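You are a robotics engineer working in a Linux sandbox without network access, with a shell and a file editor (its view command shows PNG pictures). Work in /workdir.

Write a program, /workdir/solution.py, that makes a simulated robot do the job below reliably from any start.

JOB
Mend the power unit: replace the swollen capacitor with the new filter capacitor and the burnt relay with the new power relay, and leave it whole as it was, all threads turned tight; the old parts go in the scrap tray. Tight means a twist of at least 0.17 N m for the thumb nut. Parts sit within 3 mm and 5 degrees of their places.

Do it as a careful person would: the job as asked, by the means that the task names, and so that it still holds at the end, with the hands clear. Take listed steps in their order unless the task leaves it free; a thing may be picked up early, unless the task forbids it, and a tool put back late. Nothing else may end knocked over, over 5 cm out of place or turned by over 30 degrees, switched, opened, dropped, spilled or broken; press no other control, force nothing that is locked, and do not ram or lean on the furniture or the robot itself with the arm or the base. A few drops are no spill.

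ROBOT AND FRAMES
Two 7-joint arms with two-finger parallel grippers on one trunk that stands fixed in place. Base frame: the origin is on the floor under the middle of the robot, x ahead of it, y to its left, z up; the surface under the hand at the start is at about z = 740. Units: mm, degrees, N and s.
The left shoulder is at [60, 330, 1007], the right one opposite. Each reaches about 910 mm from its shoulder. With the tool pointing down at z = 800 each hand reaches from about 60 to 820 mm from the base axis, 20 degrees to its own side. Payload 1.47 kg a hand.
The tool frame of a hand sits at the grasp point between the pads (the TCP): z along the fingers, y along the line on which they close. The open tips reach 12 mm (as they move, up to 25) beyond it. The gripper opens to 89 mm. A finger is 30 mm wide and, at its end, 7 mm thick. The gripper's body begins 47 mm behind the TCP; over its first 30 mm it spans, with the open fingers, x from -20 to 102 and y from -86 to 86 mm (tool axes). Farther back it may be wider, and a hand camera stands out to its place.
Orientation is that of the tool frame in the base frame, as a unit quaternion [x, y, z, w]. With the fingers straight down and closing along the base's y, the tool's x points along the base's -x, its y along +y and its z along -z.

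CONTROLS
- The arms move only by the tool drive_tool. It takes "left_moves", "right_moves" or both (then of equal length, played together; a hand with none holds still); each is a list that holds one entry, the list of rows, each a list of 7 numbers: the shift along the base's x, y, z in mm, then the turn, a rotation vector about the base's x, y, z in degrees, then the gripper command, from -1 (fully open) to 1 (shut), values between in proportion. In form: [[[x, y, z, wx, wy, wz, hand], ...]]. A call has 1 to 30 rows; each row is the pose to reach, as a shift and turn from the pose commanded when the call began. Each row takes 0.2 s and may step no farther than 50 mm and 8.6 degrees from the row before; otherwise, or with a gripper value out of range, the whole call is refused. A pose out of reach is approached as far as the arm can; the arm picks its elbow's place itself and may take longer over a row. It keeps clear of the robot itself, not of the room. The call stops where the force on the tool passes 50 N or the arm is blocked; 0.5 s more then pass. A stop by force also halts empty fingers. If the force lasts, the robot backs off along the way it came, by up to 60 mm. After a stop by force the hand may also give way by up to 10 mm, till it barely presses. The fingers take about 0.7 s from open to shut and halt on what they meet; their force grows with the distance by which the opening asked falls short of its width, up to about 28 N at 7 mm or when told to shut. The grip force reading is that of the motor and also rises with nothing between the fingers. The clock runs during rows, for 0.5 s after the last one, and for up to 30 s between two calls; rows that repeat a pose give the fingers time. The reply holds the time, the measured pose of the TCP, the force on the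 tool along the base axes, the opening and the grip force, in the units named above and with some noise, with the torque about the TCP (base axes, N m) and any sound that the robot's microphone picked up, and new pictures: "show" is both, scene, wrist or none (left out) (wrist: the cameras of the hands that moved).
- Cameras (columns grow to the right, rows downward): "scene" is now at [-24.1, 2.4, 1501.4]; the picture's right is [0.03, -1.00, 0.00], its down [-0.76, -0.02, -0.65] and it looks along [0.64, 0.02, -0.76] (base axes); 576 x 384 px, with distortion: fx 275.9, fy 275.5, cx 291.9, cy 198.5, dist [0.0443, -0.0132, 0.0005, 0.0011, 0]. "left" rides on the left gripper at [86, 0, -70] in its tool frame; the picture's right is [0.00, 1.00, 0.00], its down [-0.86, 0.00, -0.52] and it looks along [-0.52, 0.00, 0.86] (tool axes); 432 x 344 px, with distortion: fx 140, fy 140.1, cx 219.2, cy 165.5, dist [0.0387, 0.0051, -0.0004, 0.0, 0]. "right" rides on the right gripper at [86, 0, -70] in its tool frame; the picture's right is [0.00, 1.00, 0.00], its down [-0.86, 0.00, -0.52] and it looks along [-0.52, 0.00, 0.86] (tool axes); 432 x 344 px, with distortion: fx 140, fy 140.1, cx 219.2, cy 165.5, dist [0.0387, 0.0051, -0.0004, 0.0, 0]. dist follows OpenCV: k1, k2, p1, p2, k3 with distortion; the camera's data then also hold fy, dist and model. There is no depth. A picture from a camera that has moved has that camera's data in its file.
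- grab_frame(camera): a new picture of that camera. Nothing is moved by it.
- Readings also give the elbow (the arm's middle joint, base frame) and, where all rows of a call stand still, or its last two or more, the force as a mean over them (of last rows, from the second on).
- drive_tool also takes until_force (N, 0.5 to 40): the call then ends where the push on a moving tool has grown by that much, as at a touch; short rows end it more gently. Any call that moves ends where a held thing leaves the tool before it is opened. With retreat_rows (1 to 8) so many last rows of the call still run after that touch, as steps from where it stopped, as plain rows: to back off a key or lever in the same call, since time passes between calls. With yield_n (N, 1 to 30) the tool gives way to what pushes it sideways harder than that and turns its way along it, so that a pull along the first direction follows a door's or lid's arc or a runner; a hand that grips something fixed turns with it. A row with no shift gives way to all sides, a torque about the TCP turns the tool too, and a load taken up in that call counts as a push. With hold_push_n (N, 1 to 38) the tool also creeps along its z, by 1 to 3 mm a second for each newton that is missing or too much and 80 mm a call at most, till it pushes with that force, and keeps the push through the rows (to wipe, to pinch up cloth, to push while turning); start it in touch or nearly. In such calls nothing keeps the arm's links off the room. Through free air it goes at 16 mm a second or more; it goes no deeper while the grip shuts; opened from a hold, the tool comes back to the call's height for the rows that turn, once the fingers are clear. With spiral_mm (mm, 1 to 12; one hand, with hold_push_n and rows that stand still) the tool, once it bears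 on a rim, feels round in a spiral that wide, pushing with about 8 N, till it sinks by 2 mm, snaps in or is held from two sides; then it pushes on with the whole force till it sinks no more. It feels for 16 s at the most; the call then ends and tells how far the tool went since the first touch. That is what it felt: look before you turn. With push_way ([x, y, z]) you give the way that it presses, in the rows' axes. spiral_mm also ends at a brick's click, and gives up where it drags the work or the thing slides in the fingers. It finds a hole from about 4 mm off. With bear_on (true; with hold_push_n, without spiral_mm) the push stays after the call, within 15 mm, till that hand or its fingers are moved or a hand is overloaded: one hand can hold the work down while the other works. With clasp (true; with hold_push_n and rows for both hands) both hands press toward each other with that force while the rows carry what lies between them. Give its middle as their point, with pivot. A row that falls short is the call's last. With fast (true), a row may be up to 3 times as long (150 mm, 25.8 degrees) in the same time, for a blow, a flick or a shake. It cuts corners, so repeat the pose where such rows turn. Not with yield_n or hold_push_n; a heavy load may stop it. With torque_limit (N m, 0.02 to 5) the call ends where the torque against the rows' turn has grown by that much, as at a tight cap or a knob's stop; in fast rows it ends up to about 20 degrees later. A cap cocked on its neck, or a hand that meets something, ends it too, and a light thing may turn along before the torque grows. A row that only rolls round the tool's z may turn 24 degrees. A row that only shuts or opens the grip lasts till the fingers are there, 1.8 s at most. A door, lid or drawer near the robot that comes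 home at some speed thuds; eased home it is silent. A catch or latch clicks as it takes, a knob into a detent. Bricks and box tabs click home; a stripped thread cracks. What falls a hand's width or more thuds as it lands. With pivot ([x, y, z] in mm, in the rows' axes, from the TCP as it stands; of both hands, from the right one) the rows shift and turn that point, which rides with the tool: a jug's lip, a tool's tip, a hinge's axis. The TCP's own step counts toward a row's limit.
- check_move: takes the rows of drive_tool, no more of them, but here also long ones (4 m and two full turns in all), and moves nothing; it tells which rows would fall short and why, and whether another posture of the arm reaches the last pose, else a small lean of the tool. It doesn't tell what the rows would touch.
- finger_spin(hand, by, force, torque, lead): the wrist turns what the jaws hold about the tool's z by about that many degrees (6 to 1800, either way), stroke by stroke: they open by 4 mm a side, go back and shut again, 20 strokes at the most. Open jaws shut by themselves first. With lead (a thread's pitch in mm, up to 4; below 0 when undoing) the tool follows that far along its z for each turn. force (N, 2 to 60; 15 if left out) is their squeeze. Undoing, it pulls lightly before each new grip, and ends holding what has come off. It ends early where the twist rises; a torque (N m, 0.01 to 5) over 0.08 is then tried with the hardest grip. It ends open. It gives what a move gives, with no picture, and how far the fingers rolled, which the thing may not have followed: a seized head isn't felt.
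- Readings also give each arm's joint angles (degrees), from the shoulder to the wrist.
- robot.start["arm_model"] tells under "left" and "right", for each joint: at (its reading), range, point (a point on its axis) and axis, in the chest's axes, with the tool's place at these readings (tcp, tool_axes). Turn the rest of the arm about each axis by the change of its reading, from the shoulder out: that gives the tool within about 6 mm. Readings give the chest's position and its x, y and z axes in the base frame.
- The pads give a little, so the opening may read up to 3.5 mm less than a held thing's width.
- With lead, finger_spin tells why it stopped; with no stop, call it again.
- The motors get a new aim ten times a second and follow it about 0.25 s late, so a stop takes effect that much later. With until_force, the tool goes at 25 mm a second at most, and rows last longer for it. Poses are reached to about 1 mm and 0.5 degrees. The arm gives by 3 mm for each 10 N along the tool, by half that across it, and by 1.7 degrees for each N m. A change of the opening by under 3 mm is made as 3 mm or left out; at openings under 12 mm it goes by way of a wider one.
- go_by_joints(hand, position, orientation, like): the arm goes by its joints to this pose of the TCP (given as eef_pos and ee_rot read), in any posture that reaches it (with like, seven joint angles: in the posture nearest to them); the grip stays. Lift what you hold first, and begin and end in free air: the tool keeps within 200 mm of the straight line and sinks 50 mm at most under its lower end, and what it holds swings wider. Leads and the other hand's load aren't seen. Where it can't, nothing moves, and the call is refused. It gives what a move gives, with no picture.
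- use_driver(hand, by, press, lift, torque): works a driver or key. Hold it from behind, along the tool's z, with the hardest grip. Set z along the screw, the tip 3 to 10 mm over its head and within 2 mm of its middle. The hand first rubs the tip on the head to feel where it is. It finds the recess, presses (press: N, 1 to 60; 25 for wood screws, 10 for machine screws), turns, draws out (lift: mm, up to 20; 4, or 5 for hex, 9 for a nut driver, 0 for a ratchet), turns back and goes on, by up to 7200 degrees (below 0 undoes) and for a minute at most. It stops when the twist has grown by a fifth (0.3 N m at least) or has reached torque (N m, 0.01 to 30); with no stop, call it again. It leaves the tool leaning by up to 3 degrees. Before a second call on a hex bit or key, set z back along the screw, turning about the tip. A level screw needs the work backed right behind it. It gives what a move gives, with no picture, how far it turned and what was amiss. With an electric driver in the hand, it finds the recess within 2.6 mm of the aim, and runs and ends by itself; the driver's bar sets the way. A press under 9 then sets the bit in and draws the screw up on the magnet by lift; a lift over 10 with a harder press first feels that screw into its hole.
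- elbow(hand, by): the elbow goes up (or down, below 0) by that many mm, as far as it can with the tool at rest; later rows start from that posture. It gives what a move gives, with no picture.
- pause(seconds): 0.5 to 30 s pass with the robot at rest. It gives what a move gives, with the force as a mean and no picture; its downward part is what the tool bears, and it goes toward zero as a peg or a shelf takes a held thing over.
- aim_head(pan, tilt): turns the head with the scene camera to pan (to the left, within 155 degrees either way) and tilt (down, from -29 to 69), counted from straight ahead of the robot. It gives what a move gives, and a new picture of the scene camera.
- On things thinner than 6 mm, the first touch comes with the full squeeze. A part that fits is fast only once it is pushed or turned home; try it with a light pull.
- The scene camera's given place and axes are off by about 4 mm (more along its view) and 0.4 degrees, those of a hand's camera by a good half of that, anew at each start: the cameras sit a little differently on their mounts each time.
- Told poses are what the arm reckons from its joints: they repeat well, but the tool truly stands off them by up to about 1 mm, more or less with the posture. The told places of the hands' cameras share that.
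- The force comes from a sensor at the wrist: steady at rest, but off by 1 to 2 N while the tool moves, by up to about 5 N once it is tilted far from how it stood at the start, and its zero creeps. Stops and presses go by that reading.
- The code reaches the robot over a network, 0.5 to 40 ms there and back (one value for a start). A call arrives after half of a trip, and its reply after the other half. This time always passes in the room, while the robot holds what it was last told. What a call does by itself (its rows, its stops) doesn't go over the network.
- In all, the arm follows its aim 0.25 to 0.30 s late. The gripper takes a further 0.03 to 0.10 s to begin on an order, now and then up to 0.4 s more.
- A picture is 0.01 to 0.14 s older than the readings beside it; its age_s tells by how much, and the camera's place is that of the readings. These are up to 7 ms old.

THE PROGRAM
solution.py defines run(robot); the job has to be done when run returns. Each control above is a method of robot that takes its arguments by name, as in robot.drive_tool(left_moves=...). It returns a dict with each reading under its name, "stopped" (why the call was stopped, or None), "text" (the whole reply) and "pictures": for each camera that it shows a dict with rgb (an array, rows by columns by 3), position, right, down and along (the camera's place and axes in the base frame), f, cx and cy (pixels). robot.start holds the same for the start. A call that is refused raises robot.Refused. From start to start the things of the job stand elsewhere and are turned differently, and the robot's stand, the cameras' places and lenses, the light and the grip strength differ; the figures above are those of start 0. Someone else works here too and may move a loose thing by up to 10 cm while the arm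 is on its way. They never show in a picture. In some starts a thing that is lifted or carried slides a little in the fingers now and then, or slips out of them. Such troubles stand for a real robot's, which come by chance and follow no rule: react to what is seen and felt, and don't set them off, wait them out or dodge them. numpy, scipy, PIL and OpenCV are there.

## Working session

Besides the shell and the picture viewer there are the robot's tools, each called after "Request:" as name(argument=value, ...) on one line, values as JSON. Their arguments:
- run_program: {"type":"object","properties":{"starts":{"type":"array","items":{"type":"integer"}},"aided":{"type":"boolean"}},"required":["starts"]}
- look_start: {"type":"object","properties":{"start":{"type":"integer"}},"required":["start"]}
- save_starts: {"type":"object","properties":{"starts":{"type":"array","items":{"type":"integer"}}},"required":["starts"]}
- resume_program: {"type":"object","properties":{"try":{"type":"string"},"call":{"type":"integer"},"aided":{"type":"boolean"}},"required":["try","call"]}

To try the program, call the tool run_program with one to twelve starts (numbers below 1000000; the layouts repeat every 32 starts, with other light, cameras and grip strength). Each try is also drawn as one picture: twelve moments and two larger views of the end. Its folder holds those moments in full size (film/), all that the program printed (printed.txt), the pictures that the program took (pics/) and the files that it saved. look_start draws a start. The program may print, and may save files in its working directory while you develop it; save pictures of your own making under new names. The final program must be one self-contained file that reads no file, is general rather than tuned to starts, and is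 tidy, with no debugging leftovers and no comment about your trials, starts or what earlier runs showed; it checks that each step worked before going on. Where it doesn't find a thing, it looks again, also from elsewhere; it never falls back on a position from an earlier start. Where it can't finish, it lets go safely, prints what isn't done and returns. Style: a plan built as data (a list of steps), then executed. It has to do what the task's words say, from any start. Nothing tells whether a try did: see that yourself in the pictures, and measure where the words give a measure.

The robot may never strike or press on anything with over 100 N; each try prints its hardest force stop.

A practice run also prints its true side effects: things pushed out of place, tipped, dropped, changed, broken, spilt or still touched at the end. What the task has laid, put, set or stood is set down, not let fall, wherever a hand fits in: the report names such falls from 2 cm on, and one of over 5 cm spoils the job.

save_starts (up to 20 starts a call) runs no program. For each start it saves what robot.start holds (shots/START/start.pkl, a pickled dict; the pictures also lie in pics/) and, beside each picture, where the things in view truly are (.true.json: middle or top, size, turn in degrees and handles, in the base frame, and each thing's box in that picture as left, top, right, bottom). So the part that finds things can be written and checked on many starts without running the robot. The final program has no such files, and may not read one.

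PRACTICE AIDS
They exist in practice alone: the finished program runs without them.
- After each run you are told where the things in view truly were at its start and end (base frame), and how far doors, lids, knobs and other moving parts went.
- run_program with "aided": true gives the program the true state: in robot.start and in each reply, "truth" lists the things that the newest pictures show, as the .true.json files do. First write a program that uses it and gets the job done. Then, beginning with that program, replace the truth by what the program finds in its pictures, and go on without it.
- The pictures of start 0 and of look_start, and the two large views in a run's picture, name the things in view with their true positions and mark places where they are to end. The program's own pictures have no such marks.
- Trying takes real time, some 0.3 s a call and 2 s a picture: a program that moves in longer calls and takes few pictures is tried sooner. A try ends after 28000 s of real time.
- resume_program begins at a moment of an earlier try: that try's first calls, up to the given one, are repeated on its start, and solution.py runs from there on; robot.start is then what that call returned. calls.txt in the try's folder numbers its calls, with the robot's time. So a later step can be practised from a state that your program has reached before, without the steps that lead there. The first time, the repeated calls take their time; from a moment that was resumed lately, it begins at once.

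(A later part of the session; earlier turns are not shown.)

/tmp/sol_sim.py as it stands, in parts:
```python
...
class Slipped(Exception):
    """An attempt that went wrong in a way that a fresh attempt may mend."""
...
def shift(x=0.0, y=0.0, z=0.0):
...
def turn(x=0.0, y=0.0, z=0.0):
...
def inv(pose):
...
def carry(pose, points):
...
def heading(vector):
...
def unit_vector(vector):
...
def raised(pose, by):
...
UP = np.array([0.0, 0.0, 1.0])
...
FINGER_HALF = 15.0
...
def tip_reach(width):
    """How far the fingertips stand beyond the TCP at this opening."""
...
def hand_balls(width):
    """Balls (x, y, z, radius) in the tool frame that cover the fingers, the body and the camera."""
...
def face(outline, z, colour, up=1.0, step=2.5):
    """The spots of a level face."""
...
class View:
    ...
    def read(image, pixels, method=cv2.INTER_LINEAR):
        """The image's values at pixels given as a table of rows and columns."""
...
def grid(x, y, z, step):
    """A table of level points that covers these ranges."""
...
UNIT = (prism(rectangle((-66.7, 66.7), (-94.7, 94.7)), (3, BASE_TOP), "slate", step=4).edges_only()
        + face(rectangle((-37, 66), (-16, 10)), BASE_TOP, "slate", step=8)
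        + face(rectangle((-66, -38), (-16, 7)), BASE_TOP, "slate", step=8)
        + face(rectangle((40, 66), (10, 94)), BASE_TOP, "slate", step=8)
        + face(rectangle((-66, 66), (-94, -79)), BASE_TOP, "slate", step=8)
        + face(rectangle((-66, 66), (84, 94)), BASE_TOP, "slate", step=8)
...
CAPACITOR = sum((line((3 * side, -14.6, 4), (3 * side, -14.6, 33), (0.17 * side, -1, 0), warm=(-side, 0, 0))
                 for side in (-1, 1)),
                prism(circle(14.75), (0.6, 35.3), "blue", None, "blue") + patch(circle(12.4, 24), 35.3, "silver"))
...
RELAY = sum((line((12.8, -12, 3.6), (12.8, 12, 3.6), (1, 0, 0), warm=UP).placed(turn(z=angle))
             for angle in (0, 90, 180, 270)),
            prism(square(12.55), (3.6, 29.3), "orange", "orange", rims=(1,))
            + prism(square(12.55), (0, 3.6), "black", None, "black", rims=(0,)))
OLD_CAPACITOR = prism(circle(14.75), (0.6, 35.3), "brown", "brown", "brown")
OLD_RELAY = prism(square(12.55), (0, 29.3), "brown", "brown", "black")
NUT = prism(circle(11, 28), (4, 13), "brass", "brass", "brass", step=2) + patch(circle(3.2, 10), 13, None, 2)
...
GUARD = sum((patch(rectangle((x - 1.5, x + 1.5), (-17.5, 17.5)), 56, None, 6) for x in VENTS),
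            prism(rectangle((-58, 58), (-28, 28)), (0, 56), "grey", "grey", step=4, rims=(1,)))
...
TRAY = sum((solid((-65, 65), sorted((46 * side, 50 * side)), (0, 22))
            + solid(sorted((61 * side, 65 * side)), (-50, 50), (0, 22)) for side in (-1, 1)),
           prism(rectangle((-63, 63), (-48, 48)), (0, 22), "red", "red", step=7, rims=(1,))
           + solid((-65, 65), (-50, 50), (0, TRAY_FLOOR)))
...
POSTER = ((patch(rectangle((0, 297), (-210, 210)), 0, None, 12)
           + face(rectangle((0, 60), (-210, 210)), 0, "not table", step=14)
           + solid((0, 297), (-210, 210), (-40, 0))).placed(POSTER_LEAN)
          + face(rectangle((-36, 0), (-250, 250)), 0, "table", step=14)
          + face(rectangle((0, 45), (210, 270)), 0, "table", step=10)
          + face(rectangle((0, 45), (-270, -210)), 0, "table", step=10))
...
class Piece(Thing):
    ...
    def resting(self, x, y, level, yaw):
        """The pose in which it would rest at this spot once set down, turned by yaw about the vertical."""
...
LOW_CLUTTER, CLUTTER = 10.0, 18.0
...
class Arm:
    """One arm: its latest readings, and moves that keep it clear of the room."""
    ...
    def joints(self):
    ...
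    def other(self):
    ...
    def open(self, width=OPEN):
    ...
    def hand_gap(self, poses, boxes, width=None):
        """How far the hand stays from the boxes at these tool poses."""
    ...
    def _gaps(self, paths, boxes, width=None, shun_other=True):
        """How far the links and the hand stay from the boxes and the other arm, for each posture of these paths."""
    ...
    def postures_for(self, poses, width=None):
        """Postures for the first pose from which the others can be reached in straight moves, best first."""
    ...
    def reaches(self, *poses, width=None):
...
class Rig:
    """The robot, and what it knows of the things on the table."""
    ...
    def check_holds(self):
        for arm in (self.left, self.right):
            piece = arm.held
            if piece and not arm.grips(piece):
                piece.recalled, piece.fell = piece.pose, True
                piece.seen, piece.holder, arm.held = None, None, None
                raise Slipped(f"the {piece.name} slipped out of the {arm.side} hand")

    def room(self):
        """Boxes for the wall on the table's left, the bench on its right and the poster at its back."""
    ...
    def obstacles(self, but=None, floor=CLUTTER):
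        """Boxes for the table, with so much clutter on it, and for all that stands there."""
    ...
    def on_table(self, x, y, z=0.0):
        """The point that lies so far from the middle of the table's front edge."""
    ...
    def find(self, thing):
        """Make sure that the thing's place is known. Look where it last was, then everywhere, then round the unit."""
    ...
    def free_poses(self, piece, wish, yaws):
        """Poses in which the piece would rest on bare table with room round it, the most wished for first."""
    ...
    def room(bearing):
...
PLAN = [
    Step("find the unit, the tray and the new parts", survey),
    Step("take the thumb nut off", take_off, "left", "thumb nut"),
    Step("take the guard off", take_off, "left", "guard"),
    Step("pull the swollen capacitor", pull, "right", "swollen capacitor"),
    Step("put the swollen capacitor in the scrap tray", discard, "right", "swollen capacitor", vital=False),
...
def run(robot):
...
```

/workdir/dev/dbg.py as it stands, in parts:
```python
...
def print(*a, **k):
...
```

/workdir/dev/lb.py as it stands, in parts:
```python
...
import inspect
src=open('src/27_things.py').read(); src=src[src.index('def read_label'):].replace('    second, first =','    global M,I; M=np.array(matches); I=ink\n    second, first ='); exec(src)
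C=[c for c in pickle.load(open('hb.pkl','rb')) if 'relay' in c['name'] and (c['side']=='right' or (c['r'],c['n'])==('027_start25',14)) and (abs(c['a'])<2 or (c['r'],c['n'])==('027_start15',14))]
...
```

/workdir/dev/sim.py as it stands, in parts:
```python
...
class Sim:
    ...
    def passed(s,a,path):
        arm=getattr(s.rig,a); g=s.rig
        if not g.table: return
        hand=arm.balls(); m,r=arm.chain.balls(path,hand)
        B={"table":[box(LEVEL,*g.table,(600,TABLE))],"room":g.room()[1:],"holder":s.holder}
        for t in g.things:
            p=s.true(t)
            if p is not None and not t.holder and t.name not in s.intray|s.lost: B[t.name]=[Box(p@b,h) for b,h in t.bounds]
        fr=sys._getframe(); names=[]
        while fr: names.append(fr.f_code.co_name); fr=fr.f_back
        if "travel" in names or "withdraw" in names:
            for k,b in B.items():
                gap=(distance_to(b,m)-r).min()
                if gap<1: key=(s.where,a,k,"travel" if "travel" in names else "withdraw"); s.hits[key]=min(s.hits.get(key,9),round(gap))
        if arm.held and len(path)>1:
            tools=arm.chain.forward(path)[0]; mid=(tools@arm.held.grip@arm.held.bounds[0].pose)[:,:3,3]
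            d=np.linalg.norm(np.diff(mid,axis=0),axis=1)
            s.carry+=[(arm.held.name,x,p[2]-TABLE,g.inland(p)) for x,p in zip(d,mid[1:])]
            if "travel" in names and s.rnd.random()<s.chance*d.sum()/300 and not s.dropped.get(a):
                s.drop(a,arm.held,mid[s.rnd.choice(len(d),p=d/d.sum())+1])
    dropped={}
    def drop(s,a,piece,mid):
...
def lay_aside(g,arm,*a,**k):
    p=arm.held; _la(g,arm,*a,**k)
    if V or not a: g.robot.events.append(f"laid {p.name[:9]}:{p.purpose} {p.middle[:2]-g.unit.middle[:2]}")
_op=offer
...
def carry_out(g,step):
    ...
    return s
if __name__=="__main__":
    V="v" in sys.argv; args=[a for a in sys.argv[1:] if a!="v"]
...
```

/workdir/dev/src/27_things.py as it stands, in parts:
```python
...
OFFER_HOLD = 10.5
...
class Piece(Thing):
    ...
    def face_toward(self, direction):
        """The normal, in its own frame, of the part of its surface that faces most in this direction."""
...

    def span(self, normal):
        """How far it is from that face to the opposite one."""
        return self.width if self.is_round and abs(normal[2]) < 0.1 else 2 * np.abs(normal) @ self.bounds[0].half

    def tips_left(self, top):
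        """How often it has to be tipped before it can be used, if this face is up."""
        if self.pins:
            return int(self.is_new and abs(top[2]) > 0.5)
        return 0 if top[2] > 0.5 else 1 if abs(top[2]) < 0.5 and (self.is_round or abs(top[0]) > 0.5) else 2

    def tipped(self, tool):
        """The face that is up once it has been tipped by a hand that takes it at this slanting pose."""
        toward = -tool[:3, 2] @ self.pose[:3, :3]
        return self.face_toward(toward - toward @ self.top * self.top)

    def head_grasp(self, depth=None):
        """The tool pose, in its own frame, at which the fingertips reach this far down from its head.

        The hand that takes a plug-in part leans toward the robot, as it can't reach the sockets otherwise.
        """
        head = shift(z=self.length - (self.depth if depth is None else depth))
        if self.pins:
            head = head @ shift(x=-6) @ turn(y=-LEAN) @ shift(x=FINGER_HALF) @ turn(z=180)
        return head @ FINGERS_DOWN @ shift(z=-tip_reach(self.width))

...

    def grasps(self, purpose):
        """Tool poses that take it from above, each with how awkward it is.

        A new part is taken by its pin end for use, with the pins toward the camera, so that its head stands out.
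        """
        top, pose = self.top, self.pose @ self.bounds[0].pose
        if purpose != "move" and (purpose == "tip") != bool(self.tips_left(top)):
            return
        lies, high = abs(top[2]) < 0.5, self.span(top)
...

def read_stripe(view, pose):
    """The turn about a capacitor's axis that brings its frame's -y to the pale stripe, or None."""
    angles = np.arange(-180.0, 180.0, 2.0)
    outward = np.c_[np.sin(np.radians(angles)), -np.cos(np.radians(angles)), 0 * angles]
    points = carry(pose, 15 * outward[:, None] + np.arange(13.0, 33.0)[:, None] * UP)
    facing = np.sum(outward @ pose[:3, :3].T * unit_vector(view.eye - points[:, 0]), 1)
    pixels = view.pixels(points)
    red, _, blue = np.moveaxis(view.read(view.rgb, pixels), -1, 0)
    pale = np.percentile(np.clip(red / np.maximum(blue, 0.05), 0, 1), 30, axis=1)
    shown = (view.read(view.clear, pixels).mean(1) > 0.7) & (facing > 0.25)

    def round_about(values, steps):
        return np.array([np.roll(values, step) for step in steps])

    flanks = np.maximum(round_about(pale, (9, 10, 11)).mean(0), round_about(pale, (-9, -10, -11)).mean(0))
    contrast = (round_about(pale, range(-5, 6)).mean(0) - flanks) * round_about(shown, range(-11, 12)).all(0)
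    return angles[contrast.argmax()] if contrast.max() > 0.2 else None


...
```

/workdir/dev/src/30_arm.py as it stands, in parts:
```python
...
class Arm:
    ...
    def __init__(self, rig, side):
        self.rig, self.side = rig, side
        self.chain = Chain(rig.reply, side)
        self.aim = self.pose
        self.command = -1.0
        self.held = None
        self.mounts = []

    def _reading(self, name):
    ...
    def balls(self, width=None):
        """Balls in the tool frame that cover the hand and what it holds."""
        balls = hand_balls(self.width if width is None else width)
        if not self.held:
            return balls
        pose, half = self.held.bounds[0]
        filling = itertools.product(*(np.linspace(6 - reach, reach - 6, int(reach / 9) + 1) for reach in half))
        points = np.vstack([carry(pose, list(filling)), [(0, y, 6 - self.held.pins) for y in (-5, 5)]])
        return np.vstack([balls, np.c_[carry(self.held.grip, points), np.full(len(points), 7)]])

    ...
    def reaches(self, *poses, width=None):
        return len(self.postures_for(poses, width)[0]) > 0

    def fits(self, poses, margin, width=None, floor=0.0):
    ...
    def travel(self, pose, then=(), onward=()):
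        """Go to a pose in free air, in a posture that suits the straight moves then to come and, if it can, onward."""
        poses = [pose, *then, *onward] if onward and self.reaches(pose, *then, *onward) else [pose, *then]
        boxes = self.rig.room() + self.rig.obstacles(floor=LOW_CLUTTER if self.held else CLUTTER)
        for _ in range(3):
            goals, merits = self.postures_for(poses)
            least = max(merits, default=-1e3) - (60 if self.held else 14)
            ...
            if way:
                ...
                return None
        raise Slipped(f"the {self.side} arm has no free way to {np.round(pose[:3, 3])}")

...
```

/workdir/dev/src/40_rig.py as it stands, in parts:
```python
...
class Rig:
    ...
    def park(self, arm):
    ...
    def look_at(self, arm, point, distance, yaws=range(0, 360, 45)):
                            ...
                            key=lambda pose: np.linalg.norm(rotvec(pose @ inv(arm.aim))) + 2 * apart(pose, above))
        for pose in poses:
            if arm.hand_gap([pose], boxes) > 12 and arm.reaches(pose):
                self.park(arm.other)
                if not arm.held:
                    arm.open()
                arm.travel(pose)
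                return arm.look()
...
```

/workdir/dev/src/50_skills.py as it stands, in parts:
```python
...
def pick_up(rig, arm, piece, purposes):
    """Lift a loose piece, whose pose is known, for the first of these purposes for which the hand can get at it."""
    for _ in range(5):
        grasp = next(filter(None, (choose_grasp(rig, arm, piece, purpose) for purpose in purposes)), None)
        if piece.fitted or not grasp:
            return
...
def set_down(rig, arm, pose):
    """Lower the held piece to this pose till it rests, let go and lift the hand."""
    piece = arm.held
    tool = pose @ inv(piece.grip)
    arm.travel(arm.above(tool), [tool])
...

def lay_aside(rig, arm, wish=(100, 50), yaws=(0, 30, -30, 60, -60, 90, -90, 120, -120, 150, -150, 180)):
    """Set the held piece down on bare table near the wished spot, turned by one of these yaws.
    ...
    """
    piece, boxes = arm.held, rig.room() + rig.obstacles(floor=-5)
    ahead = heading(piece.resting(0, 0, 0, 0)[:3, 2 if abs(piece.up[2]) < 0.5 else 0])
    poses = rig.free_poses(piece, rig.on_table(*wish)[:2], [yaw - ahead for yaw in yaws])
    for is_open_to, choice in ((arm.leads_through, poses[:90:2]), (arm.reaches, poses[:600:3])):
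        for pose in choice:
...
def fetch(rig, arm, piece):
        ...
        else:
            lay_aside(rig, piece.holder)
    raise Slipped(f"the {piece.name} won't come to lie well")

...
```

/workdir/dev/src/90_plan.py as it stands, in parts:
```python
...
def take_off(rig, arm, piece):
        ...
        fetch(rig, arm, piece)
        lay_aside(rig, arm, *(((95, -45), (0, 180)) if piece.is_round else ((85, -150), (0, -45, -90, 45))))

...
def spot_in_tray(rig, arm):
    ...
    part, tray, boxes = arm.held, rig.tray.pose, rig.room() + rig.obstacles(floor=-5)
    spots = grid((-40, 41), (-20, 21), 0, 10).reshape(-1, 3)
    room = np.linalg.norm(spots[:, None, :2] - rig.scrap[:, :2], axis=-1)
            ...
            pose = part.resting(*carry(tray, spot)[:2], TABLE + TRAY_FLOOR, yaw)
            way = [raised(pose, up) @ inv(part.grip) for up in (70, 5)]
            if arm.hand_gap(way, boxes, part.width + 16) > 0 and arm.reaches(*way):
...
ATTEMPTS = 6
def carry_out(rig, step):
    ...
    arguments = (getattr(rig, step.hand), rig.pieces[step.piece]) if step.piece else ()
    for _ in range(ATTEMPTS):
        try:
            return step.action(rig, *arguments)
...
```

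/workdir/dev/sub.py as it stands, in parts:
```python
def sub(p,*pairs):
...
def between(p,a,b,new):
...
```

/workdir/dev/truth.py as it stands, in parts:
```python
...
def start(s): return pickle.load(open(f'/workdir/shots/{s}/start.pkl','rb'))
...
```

View /workdir/v/m.png

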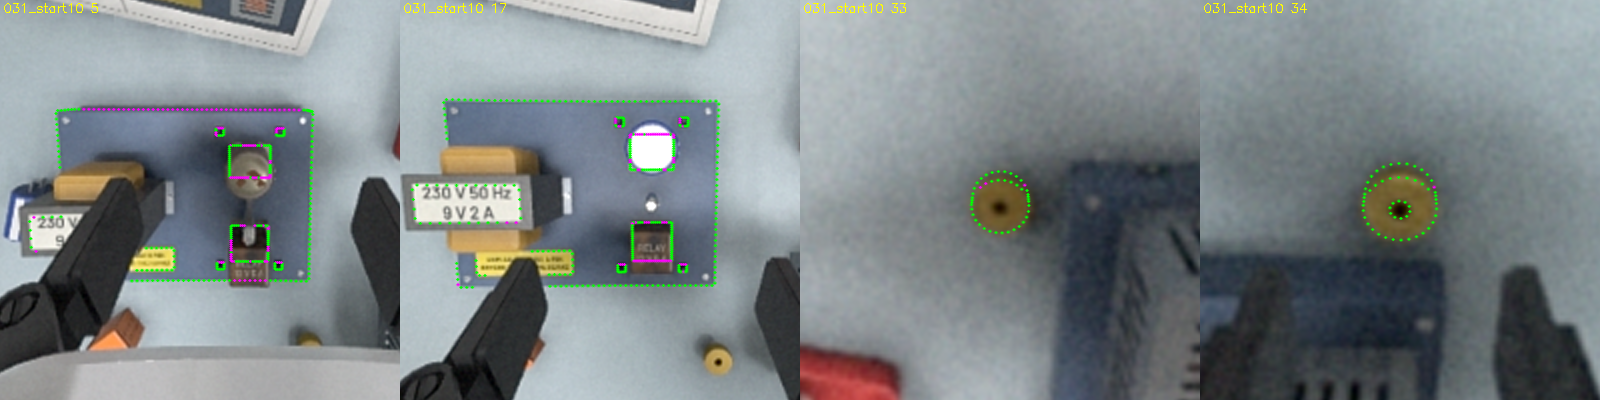

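```bash
cd /workdir; pkill -f dev/sim.py; cat > dev/rec.py <<'E'
"""One forced drop per run. usage: rec.py layouts steps seeds [v]"""
import sys,io,contextlib
src=open('/workdir/dev/sim.py').read().split('if __name__')[0]
src=src.replace('if "travel" in names and s.rnd.random()<s.chance*d.sum()/300 and not s.dropped.get(a):\n                s.drop(a,arm.held,mid[s.rnd.choice(len(d),p=d/d.sum())+1])',
 'if "travel" in names:\n                s.gone+=d.sum()\n                if s.at is not None and s.gone>s.at: k=min(np.searchsorted(s.gone-d.sum()+np.cumsum(d),s.at),len(d)-1); s.at=None; s.drop(a,arm.held,mid[k+1])')
exec(src)
Sim.at=None; Sim.gone=0
def nominal(n):
    s=Sim(n,0,0); s.looks=0; s.start={k:v for k,v in s.start.items()}; g=Rig(s); out=[]
    for st in PLAN[:-1]:
        s.gone=0; c=copy.deepcopy(g,{id(s.start):s.start,**{id(x):x for x in (CAPACITOR,RELAY,UNIT,NUT,GUARD,TRAY,POSTER,OLD_RELAY,OLD_CAPACITOR)}}); carry_out(g,st); out.append((c,s.gone))
    return out
def trial(states,n,k,seed):
    c,length=states[k]; g=copy.deepcopy(c,{id(c.robot.start):c.robot.start}); s=g.robot; s.rnd=np.random.default_rng([n,k,seed]); s.gone=0; s.at=length*s.rnd.uniform(); s.events=[]; s.hits={}; c0=s.calls; t=time.process_time()
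    buf=io.StringIO(); res="ok"
    with contextlib.redirect_stdout(sys.stdout if V else buf):
        try:
            for st in PLAN[k:] if k<3 else PLAN[k:k+1]: carry_out(g,st)
        except Failed as e: res=f"FAIL {e}"
        except Exception: res="FAIL "+traceback.format_exc()[-600:]
    if s.lost: res="floor"
    msgs=[l.partition(": ")[2] for l in buf.getvalue().splitlines() if "slipped out" not in l]
    ev=[f"{e}x{m}" if m>1 else e for e,m in((e,len(list(x))) for e,x in itertools.groupby(e for e in s.events if not e.startswith("offer")))]
    print(f"{n} {k} {seed} {res} | {s.calls-c0} calls {time.process_time()-t:.0f}s | {'; '.join(ev)[:260]} | {'; '.join(dict.fromkeys(msgs))[:160]}",s.hits or "",flush=True)
    return g
if __name__=="__main__":
    V="v" in sys.argv; v=V
    for n in eval(sys.argv[1]):
        V=False; states=nominal(n); V=v
        for k in eval(sys.argv[2]):
            for seed in eval(sys.argv[3]): trial(states,n,k,seed)
E
cat > dev/recall.sh <<'E'
#!/bin/bash
cd /workdir; timeout 570 python3 dev/rec.py "$1" "$3" "$4" > /tmp/r1.txt 2>&1 & timeout 570 python3 dev/rec.py "$2" "$3" "$4" > /tmp/r2.txt 2>&1; wait
cat /tmp/r1.txt /tmp/r2.txt | sed 's/filter capacitor/cap/g; s/filter ca/cap/g; s/swollen capacitor/oldcap/g; s/  */ /g' > /tmp/r.txt; cut -d' ' -f4 /tmp/r.txt | sort | uniq -c | tr '\n' ' '; echo; grep "FAIL\|{" /tmp/r.txt | cut -c1-${W:-300}
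E
chmod +x dev/recall.sh; dev/recall.sh "[0,2,4]" "[1,3,5]" "[5,8]" "range(6)"
```

```text
      9 FAIL      63 ok 
4 5 4 FAIL there is no free spot for the cap | 82 calls 5s | DROP cap h71 -> rel [-82. -36.] up [-0. 0. -1.] | 
1 5 2 FAIL there is no free spot for the cap | 83 calls 5s | DROP cap h73 -> rel [-117. -66.] up [0. 0. 1.] | 
1 5 4 FAIL there is no free spot for the cap | 78 calls 5s | DROP cap h38 -> rel [ -25. -134.] up [0. 1. 0.] | 
3 5 1 FAIL there is no free spot for the cap | 80 calls 6s | DROP cap h53 -> rel [-113. -78.] up [-0. 0. -1.] | 
3 5 4 FAIL there is no free spot for the cap | 80 calls 6s | DROP cap h78 -> rel [-146. -38.] up [0. 0. 1.] | {('plug in the capp', 'right', 'room', 'withdraw'): -2}
3 5 5 FAIL there is no free spot for the cap | 85 calls 7s | DROP cap h37 -> rel [ 12. -129.] up [0. 0. 1.] | 
5 5 1 FAIL 6 attempts went wrong | 79 calls 6s | DROP cap h46 -> rel [-87. 87.] up [0. 1. 0.] | the right arm has no free way to [528. 167. 880.] 
5 5 2 FAIL there is no free spot for the cap | 74 calls 4s | DROP cap h42 -> rel [-83. -84.] up [0. 0. 1.] | 
5 5 4 FAIL there is no free spot for the cap | 73 calls 4s | DROP cap h69 -> rel [-101. -58.] up [-1. 1. 0.] | 
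```

```bash
cd /workdir; cat > /tmp/t.py <<'E'
exec(open('/workdir/dev/rec.py').read().split('if __name__')[0])
import collections
for n,k,seed in ((4,5,4),(1,5,2),(1,5,4),(3,5,5)):
    st=nominal(n); g=trial(st,n,k,seed); arm=g.left if g.left.held else g.right; p=arm.held
    print(arm.side,p.purpose,p.up,np.round(p.grip,2))
    ahead = heading(p.resting(0, 0, 0, 0)[:3, 2 if abs(p.up[2]) < 0.5 else 0])
    poses=g.free_poses(p,g.on_table(100,50)[:2],[y-ahead for y in range(0,360,30)]); print(len(poses))
    boxes = g.room() + g.obstacles(floor=-5)
    for pose in poses[:24:3]:
        way = [raised(pose, up) @ inv(p.grip) for up in (70, 0)]
        print(pose[:3,3],way[1][:3,2].round(2)*100,"%.1f %.1f"%(arm.hand_gap(way,boxes,p.width+16),arm.hand_gap(way,boxes[3:4],p.width+16)),arm.reaches(*way))
E
python3 /tmp/t.py
```

```text
Traceback (most recent call last):
  File "/tmp/t.py", line 1, in <module>
    exec(open('/workdir/dev/rec.py').read().split('if __name__')[0])
    ~~~~^^^^^^^^^^^^^^^^^^^^^^^^^^^^^^^^^^^^^^^^^^^^^^^^^^^^^^^^^^^^
  File "<string>", line 3
    src=open('/workdir/dev/sim.py').read().split('
                                                 ^
SyntaxError: unterminated string literal (detected at line 3)
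```

```bash
cd /workdir; sed -i "1s/.*/exec(open('\/workdir\/dev\/rec.py').read().split('\\\\nif __name__')[0])/" /tmp/t.py; python3 /tmp/t.py
```

```text
4 5 4 FAIL there is no free spot for the filter capacitor | 82 calls 5s | DROP filter capacitor h71 -> rel [-82. -36.] up [-0.  0. -1.] |  
left tip [-1.  1.  0.] [[ 0. -1. -1. 13.]
 [ 1.  0. -0.  0.]
 [ 0. -1.  1. 11.]
 [ 0.  0.  0.  1.]]
5044
[507. 115. 755.] [ 71.   0. -71.] 0.7 0.7 True
[492. 115. 755.] [ 71.   0. -71.] 0.7 0.7 True
[507. 145. 755.] [ 71.   0. -71.] 0.7 0.7 True
[492. 160. 755.] [ 71.   0. -71.] 0.7 0.7 True
[492. 175. 755.] [ 71.   0. -71.] 0.7 0.7 True
[492. 190. 755.] [ 71.   0. -71.] 0.7 0.7 True
[492. 205. 755.] [ 71.   0. -71.] 0.7 0.7 True
[543. 115. 755.] [-71.  -0. -71.] -32.3 -0.3 True
1 5 2 FAIL there is no free spot for the filter capacitor | 83 calls 5s | DROP filter capacitor h73 -> rel [-117.  -66.] up [0. 0. 1.] |  
left tip [-1. -0. -0.] [[-1. -0. -1. 13.]
 [-0.  1.  0.  0.]
 [ 1.  0. -1. 37.]
 [ 0.  0.  0.  1.]]
4160
[507. 165. 755.] [-71.  -0. -71.] -23.8 0.7 True
[492. 165. 755.] [-71.  -0. -71.] -17.6 0.7 True
[507. 195. 755.] [-71.  -0. -71.] -23.8 0.7 True
[492. 210. 755.] [-71.  -0. -71.] -11.7 0.7 True
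[492. 225. 755.] [-71.  -0. -71.] 0.7 0.7 True
[492. 240. 755.] [-71.  -0. -71.] 0.7 0.7 True
[522. 150. 755.] [-71.  -0. -71.] -30.0 0.7 True
[543. 150. 755.] [ 71.   0. -71.] 0.7 0.7 True
1 5 4 FAIL there is no free spot for the filter capacitor | 78 calls 5s | DROP filter capacitor h38 -> rel [ -25. -134.] up [0. 1. 0.] |  
left move [0. 1. 0.] [[  0.  -0.   1. -11.]
 [ -1.   0.   0.   0.]
 [ -0.  -1.  -0.  14.]
 [  0.   0.   0.   1.]]
4136
[507. 165. 755.] [  -0.    0. -100.] 0.9 0.9 True
[492. 165. 755.] [  -0.    0. -100.] 0.9 0.9 True
[507. 195. 755.] [  -0.    0. -100.] 0.9 0.9 True
[492. 210. 755.] [  -0.    0. -100.] 0.9 0.9 True
[492. 225. 755.] [  -0.    0. -100.] 0.9 0.9 True
[492. 240. 755.] [  -0.    0. -100.] 0.9 0.9 True
[522. 150. 755.] [  -0.    0. -100.] 0.9 0.9 True
[543. 150. 755.] [   0.   -0. -100.] 0.9 0.9 True
3 5 5 FAIL there is no free spot for the filter capacitor | 85 calls 5s | DROP filter capacitor h37 -> rel [  12. -129.] up [0. 0. 1.] |  
left tip [-1.  1.  0.] [[-1.  0. -1. 13.]
 [ 0.  1.  0.  0.]
 [ 1. -0. -1. 37.]
 [ 0.  0.  0.  1.]]
4050
[672. 295. 755.] [-71.  -0. -71.] 0.7 0.7 False
[672. 325. 755.] [-71.  -0. -71.] 0.7 0.7 False
[689. 301. 755.] [-61. -35. -71.] 0.7 0.7 False
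[672. 340. 755.] [-71.  -0. -71.] 0.7 0.7 False
[687. 310. 755.] [-71.  -0. -71.] 0.7 0.7 False
[687. 340. 755.] [-71.  -0. -71.] 0.7 0.7 False
[657. 265. 755.] [-71.  -0. -71.] 0.7 0.7 False
[719. 316. 755.] [-61. -35. -71.] 0.7 0.7 False
```

```bash
cd /workdir/dev; python3 - <<'E'
from sub import *
sub('30_arm.py',('''        """Balls in the tool frame that cover the hand and what it holds."""
        balls = hand_balls(self.width if width is None else width)
        if not self.held:
''','''        """Balls in the tool frame that cover the hand with what it holds, or else the empty hand at this opening."""
        balls = hand_balls(self.width if width is None else width)
        if width is not None or not self.held:
'''))
sub('50_skills.py',("(arm.reaches, poses[:600:3])","(arm.reaches, poses[:600:3] + poses[600::23])"),
 ("piece, boxes = arm.held, rig.room() + rig.obstacles(floor=-5)","piece, boxes = arm.held, rig.room() + rig.obstacles(floor=-2)"))
sub('90_plan.py',("for up in (70, 5)]","for up in (70, 2)]"),("grid((-40, 41), (-20, 21), 0, 10)","grid((-36, 37), (-18, 19), 0, 9)"))
E
cd ..; dev/recall.sh "[0,2,4,6]" "[1,3,5,7]" "[5,8]" "range(8)"
```

```text
      2 FAIL     111 ok 
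3 5 4 ok | 167 calls 13s | DROP cap h78 -> rel [-146. -38.] up [0. 0. 1.]; laid cap:tip [ 70. 260.]; laid cap:move [ 25. 215.] | {('plug in the capp', 'right', 'room', 'withdraw'): -2}
3 8 6 FAIL 6 attempts went wrong | 123 calls 8s | DROP power relay h66 -> rel [-88. 72.] up [1. 0. 0.]; drag power relay | the right arm has no free way to [527. 181. 878.] 
5 5 1 FAIL 6 attempts went wrong | 79 calls 7s | DROP cap h46 -> rel [-87. 87.] up [0. 1. 0.] | the right arm has no free way to [528. 167. 880.] 
```

```bash
cd /workdir; cat > /tmp/t.py <<'E'
exec(open('/workdir/dev/rec.py').read().split('\nif __name__')[0])
_tv=Arm.travel; seen=set()
def tv(a,pose,then=(),onward=()):
    try: _tv(a,pose,then,onward)
    except Slipped as e:
        if "free way" in str(e) and str(e) not in seen:
            seen.add(str(e)); g=a.rig; P=sys.__stdout__
            print(sys._getframe(1).f_code.co_name,"from",a.aim[:3,3],a.joints,"other parked",a.other.parked,"w",a.width,a.held and a.held.name,pose[:3,:3].T.ravel()*100,file=P)
            goals,m=a.postures_for([pose,*then]); boxes=g.room()+g.obstacles(floor=LOW_CLUTTER if a.held else CLUTTER)
            print(len(goals),"start gaps",a._gaps(a.joints[None,None],boxes),file=P)
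            for q in goals[:3]: print(q,a._gaps(q[None,None],boxes),a._gaps(np.linspace(a.joints,q,10)[None],boxes)[0].T,file=P)
        raise
Arm.travel=tv
for n,k,seed in eval(sys.argv[1]):
    st=nominal(n); g=trial(st,n,k,seed)
E
python3 /tmp/t.py "(3,8,6),(5,5,1)"
```

```text
look_at from [ 440. -270. 1060.] [  68.  -29.  -46.  119.  -21.   82. -152.] other parked True w 89.0 None [-100.    0.   -0.    0.  100.    0.    0.    0. -100.]
0 start gaps [[[246. 198.]]]
3 8 6 FAIL 6 attempts went wrong | 123 calls 8s | DROP power relay h66 -> rel [-88.  72.] up [1. 0. 0.]; drag power relay | the right arm has no free way to [527. 181. 878.] 
look_at from [ 440. -265. 1060.] [  70.  -30.  -47.  119.  -22.   83. -150.] other parked True w 89.0 None [-100.    0.   -0.    0.  100.    0.    0.    0. -100.]
0 start gaps [[[244. 199.]]]
5 5 1 FAIL 6 attempts went wrong | 79 calls 6s | DROP filter capacitor h46 -> rel [-87.  87.] up [0. 1. 0.] | the right arm has no free way to [528. 167. 880.] 
```

```bash
cd /workdir/dev; python3 - <<'E'
from sub import *
sub('40_rig.py',('''        for pose in poses:
            if arm.hand_gap([pose], boxes) > 12 and arm.reaches(pose):
                self.park(arm.other)
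''','''        self.park(arm.other)
        for pose in poses:
            if arm.hand_gap([pose], boxes) > 12 and arm.reaches(pose):
'''))
E
cd ..; dev/recall.sh "[0,2,4,6]" "[1,3,5,7]" "[4,7,10]" "range(6)"
```

```text
     18 FAIL       4 floor     122 ok 
0 10 4 FAIL there is no free spot for the thumb nut | 58 calls 3s | DROP thumb nut h98 -> rel [ 4. -108.] up [ 0. -1. 0.]; drag thumb nut | 
2 10 0 FAIL there is no free spot for the thumb nut | 62 calls 4s | DROP thumb nut h98 -> rel [ -34. -107.] up [ 0. -1. 0.]; drag thumb nut | 
2 10 2 FAIL 6 attempts went wrong | 481 calls 48s | DROP thumb nut h22 -> rel [-117. -161.] up [-0. 0. -1.]; laid thumb nut:move [-140. 35.]x25 | the thumb nut won't come to lie well 
2 10 5 FAIL 6 attempts went wrong | 487 calls 49s | DROP thumb nut h94 -> rel [ -42. -190.] up [-0. 0. -1.]; laid thumb nut:move [-140. 35.]x25 | the thumb nut won't come to lie well 
4 7 0 ok | 48 calls 3s | DROP burnt relay h37 -> rel [ 69. -258.] up [0. 0. 1.] | {('put the burnt relay in', 'right', 'burnt relay', 'withdraw'): -1}
4 10 1 FAIL 6 attempts went wrong | 480 calls 16s | DROP thumb nut h25 -> rel [-119. -103.] up [ 0. -1. 0.]; laid thumb nut:move [-140. 35.]x25 | the thumb nut won't come to lie well 
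4 10 2 FAIL 6 attempts went wrong | 483 calls 52s | DROP thumb nut h101 -> rel [ -18. -201.] up [-0. 0. -1.]; laid thumb nut:move [-155. 65.]; laid thumb nut:move [-140. 20.]x24 | the thumb nut won't come to lie well 
4 10 5 FAIL 6 attempts went wrong | 480 calls 47s | DROP thumb nut h25 -> rel [-104. -107.] up [-0. 0. -1.]; laid thumb nut:move [-140. 35.]x25 | the thumb nut won't come to lie well 
6 10 0 FAIL 6 attempts went wrong | 103 calls 7s | DROP thumb nut h56 -> rel [ 9. -169.] up [ 0. -1. 0.]; drag thumb nut; laid thumb nut:move [-155. 110.] | the left arm has no free way to [559. 190. 807.] 
6 10 5 FAIL 6 attempts went wrong | 481 calls 48s | DROP thumb nut h24 -> rel [-98. -86.] up [-0. 0. -1.]; laid thumb nut:move [-140. 35.]x25 | the thumb nut won't come to lie well 
1 10 1 FAIL 6 attempts went wrong | 505 calls 20s | DROP thumb nut h50 -> rel [ 23. -132.] up [ 0. -1. 0.]; drag thumb nutx2; laid thumb nut:move [-140. 95.]; laid thumb nut:move [-140. 35.]x22 | the thumb nut won't come to lie well 
1 10 5 FAIL 6 attempts went wrong | 480 calls 42s | DROP thumb nut h25 -> rel [-156. -107.] up [-0. 0. -1.]; laid thumb nut:move [-140. 35.]x25 | the thumb nut won't come to lie well 
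3 10 3 FAIL there is no free spot for the thumb nut | 85 calls 5s | DROP thumb nut h78 -> rel [ -30. -108.] up [ 0. -1. 0.]; drag thumb nut; laid thumb nut:move [-140. 35.] | 
3 10 4 FAIL 6 attempts went wrong | 482 calls 47s | DROP thumb nut h33 -> rel [ -94. -106.] up [-0. 0. -1.]; laid thumb nut:move [-140. 35.]x25 | the thumb nut won't come to lie well 
5 10 3 FAIL 6 attempts went wrong | 481 calls 18s | DROP thumb nut h85 -> rel [ -70. -155.] up [ 0. -1. 0.]; laid thumb nut:move [-140. 5.]; laid thumb nut:move [-140. 35.]x24 | the thumb nut won't come to lie well 
5 10 4 FAIL 6 attempts went wrong | 484 calls 48s | DROP thumb nut h85 -> rel [ -14. -113.] up [-0. 0. -1.]; laid thumb nut:move [-140. 110.]; laid thumb nut:move [-140. 35.]x24 | the thumb nut won't come to lie well 
5 10 5 FAIL 6 attempts went wrong | 482 calls 49s | DROP thumb nut h64 -> rel [ -38. -132.] up [-0. 0. -1.]; laid thumb nut:move [-140. 50.]; laid thumb nut:move [-140. 35.]x24 | the thumb nut won't come to lie well 
7 10 1 FAIL there is no free spot for the thumb nut | 53 calls 3s | DROP thumb nut h23 -> rel [-118. -94.] up [ 0. -1. 0.]; laid thumb nut:move [-140. 30.] | 
7 10 2 FAIL 6 attempts went wrong | 55 calls 3s | DROP thumb nut h23 -> rel [-103. -112.] up [ 0. -1. 0.] | the left arm has no free way to [501. -80. 807.] 
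```

```bash
cd /workdir/dev; cp -r src src_v6; python3 - <<'E'
from sub import *
between('27_things.py','    def span(self, normal):','    def tips_left','''    def span(self, way):
        """How far it extends along a direction of its own frame."""
        if self.is_round:
            return self.width * np.hypot(*way[:2]) + self.length * abs(way[2])
        return 2 * np.abs(way) @ self.bounds[0].half

''')
between('27_things.py','    def tipped(self, tool):','    def head_grasp','''    def tipped(self, tool):
        """What points up when a hand that takes it at this slanting pose has tipped it, all but onto its next face."""
        toward = -tool[:3, 2] @ self.pose[:3, :3]
        return unit_vector(self.face_toward(toward - toward @ self.top * self.top) + 0.14 * self.top)

''')
between('27_things.py','    def grasps(self, purpose):','def read_stripe','''    def _grasp_frames(self):
        """Frames at its middle, with z out of its top and y along a line on which the fingers can close."""
        top, axes = self.top, np.eye(4)
        lies = abs(top[2]) < 0.5
        ahead = -UP if lies else np.array([-1.0, 0, 0])
        axes[:3, :3] = np.array([ahead, np.cross(top, ahead), top]).T
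        turned = [axes @ turn(z=yaw) for yaw in range(0, 360, 30 if self.is_round and not lies else 90)]
        return [self.pose @ self.bounds[0].pose @ each for each in turned if abs(self.span(each[:3, 1]) - self.width) < 1]

    def _tipping_grasps(self):
        """Slanting grasps after which the hand can set it on a better face without meeting the table first."""
        balls, rise = hand_balls(self.width + 16), max(self.span(self.top) / 2 - 22, 0)
        radii = balls[:, 3] + 7 * (balls[:, 3] > 10)
        for frame, pitch, aside, deep in itertools.product(self._grasp_frames(), (35, 45, 55, 62), (0, 6, 11), (1, 4)):
            for side in (-1, 1):
                tool = (frame @ shift(z=rise) @ turn(y=side * pitch) @ turn(x=180)
                        @ shift(x=-side * aside, z=deep - tip_reach(self.width)))
                up, points = self.tipped(tool), carry(inv(self.pose @ self.bounds[0].pose) @ tool, balls[:, :3])
                fall = max((radii - points @ up).max() - self.span(up) / 2, 0)
                if fall < 5 and self.tips_left(up) < self.tips_left(self.top):
                    yield 0.3 * pitch + aside - 4 * deep + 3 * fall, tool

    def grasps(self, purpose):
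        """Tool poses that take it from above, each with how awkward it is.

        A new part is taken by its pin end for use, with the pins toward the camera, so that its head stands out.
        """
        top, frames = self.top, self._grasp_frames()
        if purpose == "tip":
            yield from self._tipping_grasps()
        if purpose == "tip" or purpose == "use" and self.tips_left(top):
            return
        alongs, pitches = (0, 7, -7), (0, 15, -15, 30, -30, 45, -45)
        rolls = (0, 12, -12, 24, -24, 36, -36) if abs(top[2]) < 0.5 and self.is_round else (0, 8, -8, 16, -16)
        if purpose == "use" and self.is_new:
            frames, alongs, pitches = frames[:1], (self.length / 2 - OFFER_HOLD + FINGER_HALF,), (0, 12, 22)
        elif purpose == "use" and not self.pins:
            alongs = pitches = rolls = (0,)
        high = self.span(top)
        depth = min(26, high - (3 if self.pins else 1.5)) - high / 2
        for frame, along, pitch, roll in itertools.product(frames, alongs, pitches, rolls):
            dip = FINGER_HALF * np.sin(np.radians(abs(pitch))) + np.sin(np.radians(abs(roll))) * self.width / 4
            tool = (frame @ shift(x=along, z=min(depth - 1, 0) * -1) @ turn(x=roll) @ turn(y=pitch) @ turn(x=180)
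                    @ shift(z=max(depth - dip, 1) - tip_reach(self.width)))
            backward = purpose == "use" and not (self.pins or self.is_round) and frame is not frames[0]
            yield 2 * abs(along) + abs(pitch) + abs(roll) * (1 if self.is_round else 3) + 20 * backward, tool


''')
sub('27_things.py',("z=min(depth - 1, 0) * -1)","z=max(-2 - depth, 0))"))
sub('50_skills.py',("piece, boxes = arm.held, rig.room() + rig.obstacles(floor=-2)","piece = arm.held\n    boxes = rig.room() + rig.obstacles(floor=-7 if piece.purpose == \"tip\" else -2)"))
sub('30_arm.py',('''        self.mounts = []
''','''        self.mounts, self.barred = [], []
'''),('''        return len(self.postures_for(poses, width)[0]) > 0
''','''        is_barred = any(np.abs((poses[0] - pose) * (20, 20, 20, 1)).max() < 5 for pose in self.barred)
        return not is_barred and len(self.postures_for(poses, width)[0]) > 0
'''),('''        raise Slipped(f"the {self.side} arm has no free way to''','''        self.barred.append(pose)
        raise Slipped(f"the {self.side} arm has no free way to'''))
sub('90_plan.py',('''    for _ in range(ATTEMPTS):
''','''    rig.left.barred, rig.right.barred = [], []
    for _ in range(ATTEMPTS):
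'''))
E
cd ..; dev/recall.sh "[0,2,4,6]" "[1,3,5,7]" "[10,9]" "range(6)"
```

```text
     15 FAIL      81 ok 
0 10 1 FAIL 6 attempts went wrong | 492 calls 17s | DROP thumb nut h93 -> rel [ 7. -103.] up [ 0. -1. 0.]; laid thumb nut:move [-155. 5.]; laid thumb nut:move [-140. 35.]x24 | the thumb nut won't come to lie well 
2 10 2 FAIL 6 attempts went wrong | 484 calls 18s | DROP thumb nut h22 -> rel [-117. -161.] up [-0. 0. -1.]; laid thumb nut:tip [-140. 35.]; laid thumb nut:move [-140. 35.]x24 | the thumb nut won't come to lie well 
2 10 5 FAIL 6 attempts went wrong | 484 calls 20s | DROP thumb nut h94 -> rel [ -42. -190.] up [-0. 0. -1.]; laid thumb nut:tip [-125. 185.]; laid thumb nut:move [-140. 35.]x24 | the thumb nut won't come to lie well 
4 10 1 FAIL 6 attempts went wrong | 480 calls 16s | DROP thumb nut h25 -> rel [-119. -103.] up [ 0. -1. 0.]; laid thumb nut:move [-140. 35.]x25 | the thumb nut won't come to lie well 
4 10 2 FAIL 6 attempts went wrong | 481 calls 18s | DROP thumb nut h101 -> rel [ -18. -201.] up [-0. 0. -1.]; laid thumb nut:tip [-140. 35.]; laid thumb nut:move [-140. 35.]x24 | the thumb nut won't come to lie well 
4 10 5 FAIL 6 attempts went wrong | 483 calls 16s | DROP thumb nut h25 -> rel [-104. -107.] up [-0. 0. -1.]; laid thumb nut:tip [-140. 35.]; laid thumb nut:move [-140. 35.]x24 | the thumb nut won't come to lie well 
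4 9 1 ok | 107 calls 11s | DROP guard h29 -> rel [ -68. -157.] up [-1. 0. 0.]; laid guard:move [-140. 35.]; laid guard:tip [-140. 35.] | {('put the guard back', 'left', 'guard', 'withdraw'): -31}
6 10 0 FAIL 6 attempts went wrong | 493 calls 19s | DROP thumb nut h56 -> rel [ 9. -169.] up [ 0. -1. 0.]; drag thumb nut; laid thumb nut:move [-155. 110.]; laid thumb nut:move [-140. 35.]x23 | the thumb nut won't come to lie well 
6 10 5 FAIL 6 attempts went wrong | 484 calls 16s | DROP thumb nut h24 -> rel [-98. -86.] up [-0. 0. -1.]; laid thumb nut:tip [-140. 35.]; laid thumb nut:move [-140. 35.]x24 | the thumb nut won't come to lie well 
1 10 1 FAIL 6 attempts went wrong | 505 calls 21s | DROP thumb nut h50 -> rel [ 23. -132.] up [ 0. -1. 0.]; drag thumb nutx2; laid thumb nut:move [-140. 95.]; laid thumb nut:move [-140. 35.]x22 | the thumb nut won't come to lie well 
1 10 5 FAIL 6 attempts went wrong | 485 calls 17s | DROP thumb nut h25 -> rel [-156. -107.] up [-0. 0. -1.]; laid thumb nut:tip [-140. 35.]; laid thumb nut:move [-140. 35.]x24 | the thumb nut won't come to lie well 
1 9 5 ok | 64 calls 7s | DROP guard h33 -> rel [-100. -162.] up [0. 0. 1.] | {('put the guard back', 'left', 'guard', 'withdraw'): 0}
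3 10 4 FAIL 6 attempts went wrong | 484 calls 18s | DROP thumb nut h33 -> rel [ -94. -106.] up [-0. 0. -1.]; laid thumb nut:tip [-140. 35.]; laid thumb nut:move [-140. 35.]x24 | the thumb nut won't come to lie well 
5 10 3 FAIL 6 attempts went wrong | 481 calls 17s | DROP thumb nut h85 -> rel [ -70. -155.] up [ 0. -1. 0.]; laid thumb nut:move [-140. 5.]; laid thumb nut:move [-140. 35.]x24 | the thumb nut won't come to lie well 
5 10 4 FAIL 6 attempts went wrong | 488 calls 21s | DROP thumb nut h85 -> rel [ -14. -113.] up [-0. 0. -1.]; laid thumb nut:move [-140. 110.]; laid thumb nut:tip [-140. 35.]; laid thumb nut:move [-140. 35.]x23 | the thumb nut won't come to lie well 
5 10 5 FAIL 6 attempts went wrong | 486 calls 18s | DROP thumb nut h64 -> rel [ -38. -132.] up [-0. 0. -1.]; laid thumb nut:tip [-155. -85.]; laid thumb nut:move [-140. 35.]x24 | the thumb nut won't come to lie well 
7 10 2 FAIL 6 attempts went wrong | 481 calls 18s | DROP thumb nut h23 -> rel [-103. -112.] up [ 0. -1. 0.]; laid thumb nut:move [-140. 30.]x25 | the thumb nut won't come to lie well 
```

```bash
cd /workdir/dev; python3 - <<'E'
from sub import *
between('50_skills.py','def lay_aside','    for is_open_to','''def lay_aside(rig, arm, wish=(100, 50), yaw=0, turns=(0, 30, -30, 60, -60, 90, -90, 120, -120, 150, -150, 180)):
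    """Set the held piece down on bare table near the wished spot, at this yaw or else one of these turns off it.

    At yaw 0 it is as on the unit or, if it lies, has the end by which it is taken next toward the robot.
    """
    piece = arm.held
    boxes = rig.room() + rig.obstacles(floor=-7 if piece.purpose == "tip" else -2)
    ahead = (1, 0, 0) if abs(piece.up[2]) > 0.5 else UP if piece.pins else -UP
    ahead = heading(piece.resting(0, 0, 0, 0)[:3, :3] @ ahead)
    poses = rig.free_poses(piece, rig.on_table(*wish)[:2], [yaw + each - ahead for each in turns])
''')
sub('50_skills.py',('''    for _ in range(5):
        rig.find(piece)
''','''    for yaw in (0, 0, 90, -90, 180, 0):
        rig.find(piece)
'''),("            lay_aside(rig, piece.holder)\n","            lay_aside(rig, piece.holder, yaw=yaw)\n"))
sub('90_plan.py',("lay_aside(rig, arm, *(((95, -45), (0, 180)) if piece.is_round else ((85, -150), (0, -45, -90, 45))))",
"""wish, turns = ((95, -45), (0, 180)) if piece.is_round else ((85, -150), (0, -45, -90, 45))
        lay_aside(rig, arm, wish, turns=turns)"""))
E
sed -i 's/if V or not a: g.robot/if V or not a: g.robot/' sim.py
cd ..; dev/recall.sh "[0,2,4,6]" "[1,3,5,7]" "[10,9]" "range(8)"; grep "tip" /tmp/r.txt | cut -c1-200 | head -30
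```

```text
    128 ok 
4 9 1 ok | 109 calls 13s | DROP guard h29 -> rel [ -68. -157.] up [-1. 0. 0.]; laid guard:move [-140. 35.]; laid guard:tip [-140. 35.] | {('put the guard back', 'left', 'guard', 'withdraw'): -31}
1 9 5 ok | 64 calls 7s | DROP guard h33 -> rel [-100. -162.] up [0. 0. 1.] | {('put the guard back', 'left', 'guard', 'withdraw'): 0}
0 10 1 ok | 91 calls 6s | DROP thumb nut h93 -> rel [ 7. -103.] up [ 0. -1. 0.]; laid thumb nut:move [-140. 20.]; laid thumb nut:tip [-140. 110.] | 
0 10 4 ok | 86 calls 5s | DROP thumb nut h98 -> rel [ 4. -108.] up [ 0. -1. 0.]; drag thumb nut; laid thumb nut:tip [-140. 35.] | 
0 10 6 ok | 94 calls 6s | DROP thumb nut h86 -> rel [ 9. -107.] up [ 0. -1. 0.]; drag thumb nut; laid thumb nut:tip [-140. 35.] | 
0 10 7 ok | 85 calls 4s | DROP thumb nut h23 -> rel [-120. -101.] up [ 0. -1. 0.]; laid thumb nut:move [-140. 50.]; laid thumb nut:tip [-140. 35.] | 
0 9 2 ok | 97 calls 11s | DROP guard h111 -> rel [ 0. -158.] up [ 0. -1. 0.]; laid guard:tip [-140. 35.]; laid guard:tip [-140. 50.] | 
0 9 3 ok | 101 calls 11s | DROP guard h53 -> rel [ 19. -157.] up [ 0. -1. 0.]; laid guard:tip [-155. 125.]; laid guard:tip [-140. 50.] | 
2 10 0 ok | 92 calls 6s | DROP thumb nut h98 -> rel [ -34. -107.] up [ 0. -1. 0.]; drag thumb nut; laid thumb nut:tip [-140. 35.] | 
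2 10 2 ok | 97 calls 6s | DROP thumb nut h22 -> rel [-117. -161.] up [-0. 0. -1.]; laid thumb nut:tip [-140. 35.]x2 | 
2 10 4 ok | 97 calls 6s | DROP thumb nut h77 -> rel [ -41. -104.] up [ 0. -1. 0.]; laid thumb nut:move [-140. 50.]; laid thumb nut:tip [-140. 35.] | 
2 10 5 ok | 95 calls 7s | DROP thumb nut h94 -> rel [ -42. -190.] up [-0. 0. -1.]; laid thumb nut:tip [-125. 170.]; laid thumb nut:tip [-140. 35.] | 
2 10 6 ok | 138 calls 15s | DROP thumb nut h98 -> rel [ -32. -106.] up [-0. 0. -1.]; laid thumb nut:move [-140. 20.]; laid thumb nut:tip [-140. 35.]x2 | 
2 10 7 ok | 98 calls 6s | DROP thumb nut h34 -> rel [ -73. -105.] up [-0. 0. -1.]; laid thumb nut:tip [-140. 155.]; laid thumb nut:tip [-140. 35.] | the left arm has no free way to [473. 235. 808.] 
2 9 0 ok | 123 calls 13s | DROP guard h85 -> rel [-119. -343.] up [ 0. -1. 0.]; laid guard:tip [-140. 35.]x2 | 
2 9 3 ok | 108 calls 13s | DROP guard h79 -> rel [ -42. -127.] up [ 0. -1. 0.]; laid guard:tip [-140. 35.]x2 | 
2 9 7 ok | 100 calls 13s | DROP guard h49 -> rel [ -50. -148.] up [ 0. -1. 0.]; laid guard:tip [-140. 35.]; laid guard:tip [-110. 185.] | 
4 10 1 ok | 81 calls 5s | DROP thumb nut h25 -> rel [-119. -103.] up [ 0. -1. 0.]; laid thumb nut:move [-140. 35.]; laid thumb nut:tip [-140. 35.] | 
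4 10 2 ok | 129 calls 13s | DROP thumb nut h101 -> rel [ -18. -201.] up [-0. 0. -1.]; laid thumb nut:tip [-140. 170.]; REACH screw the thumb nut ti left; laid thumb nut:tip [-140. 35.] | the left arm 
4 10 5 ok | 110 calls 6s | DROP thumb nut h25 -> rel [-104. -107.] up [-0. 0. -1.]; laid thumb nut:tip [-140. 170.]; laid thumb nut:tip [-140. 35.] | 
4 10 6 ok | 93 calls 7s | DROP thumb nut h30 -> rel [ -89. -152.] up [-0. 0. -1.]; laid thumb nut:tip [-140. 155.]; laid thumb nut:tip [-140. 35.] | the left arm has no free way to [473. 235. 808.] 
4 9 1 ok | 109 calls 13s | DROP guard h29 -> rel [ -68. -157.] up [-1. 0. 0.]; laid guard:move [-140. 35.]; laid guard:tip [-140. 35.] | {('put the guard back', 'left', 'guard', 'withdraw'): -31}
6 10 0 ok | 115 calls 7s | DROP thumb nut h56 -> rel [ 9. -169.] up [ 0. -1. 0.]; drag thumb nut; laid thumb nut:move [-140. 35.]; laid thumb nut:tip [-140. 35.] | 
6 10 5 ok | 110 calls 6s | DROP thumb nut h24 -> rel [-98. -86.] up [-0. 0. -1.]; laid thumb nut:tip [-140. 170.]; laid thumb nut:tip [-140. 35.] | 
6 10 6 ok | 116 calls 7s | DROP thumb nut h100 -> rel [ -7. -108.] up [ 0. -1. 0.]; drag thumb nut; laid thumb nut:move [-140. 110.]; laid thumb nut:tip [-140. 35.] | 
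6 10 7 ok | 95 calls 7s | DROP thumb nut h56 -> rel [-154. -154.] up [-0. 0. -1.]; laid thumb nut:tip [-140. 170.]; laid thumb nut:tip [-155. 50.] | 
6 9 1 ok | 100 calls 13s | DROP guard h90 -> rel [ -92. -138.] up [-0. 0. -1.]; laid guard:tip [-155. 35.]; laid guard:tip [-140. 35.] | 
6 9 5 ok | 105 calls 12s | DROP guard h20 -> rel [-162. -200.] up [ 0. -1. 0.]; laid guard:tip [-140. 95.]; laid guard:tip [-140. 35.] | 
1 10 1 ok | 142 calls 11s | DROP thumb nut h50 -> rel [ 23. -132.] up [ 0. -1. 0.]; drag thumb nutx2; laid thumb nut:move [-140. 35.]; laid thumb nut:tip [-140. 20.] | 
1 10 5 ok | 98 calls 6s | DROP thumb nut h25 -> rel [-156. -107.] up [-0. 0. -1.]; laid thumb nut:tip [-140. 20.]; laid thumb nut:tip [-140. 35.] | 
1 10 6 ok | 88 calls 5s | DROP thumb nut h77 -> rel [ -74. -148.] up [-0. 0. -1.]; laid thumb nut:tip [-140. 20.]; laid thumb nut:tip [-140. 35.] | 
1 9 2 ok | 130 calls 18s | DROP guard h52 -> rel [ -98. -307.] up [ 0. -1. 0.]; laid guard:move [-140. 35.]; laid guard:tip [-140. 35.]x2 | 
```

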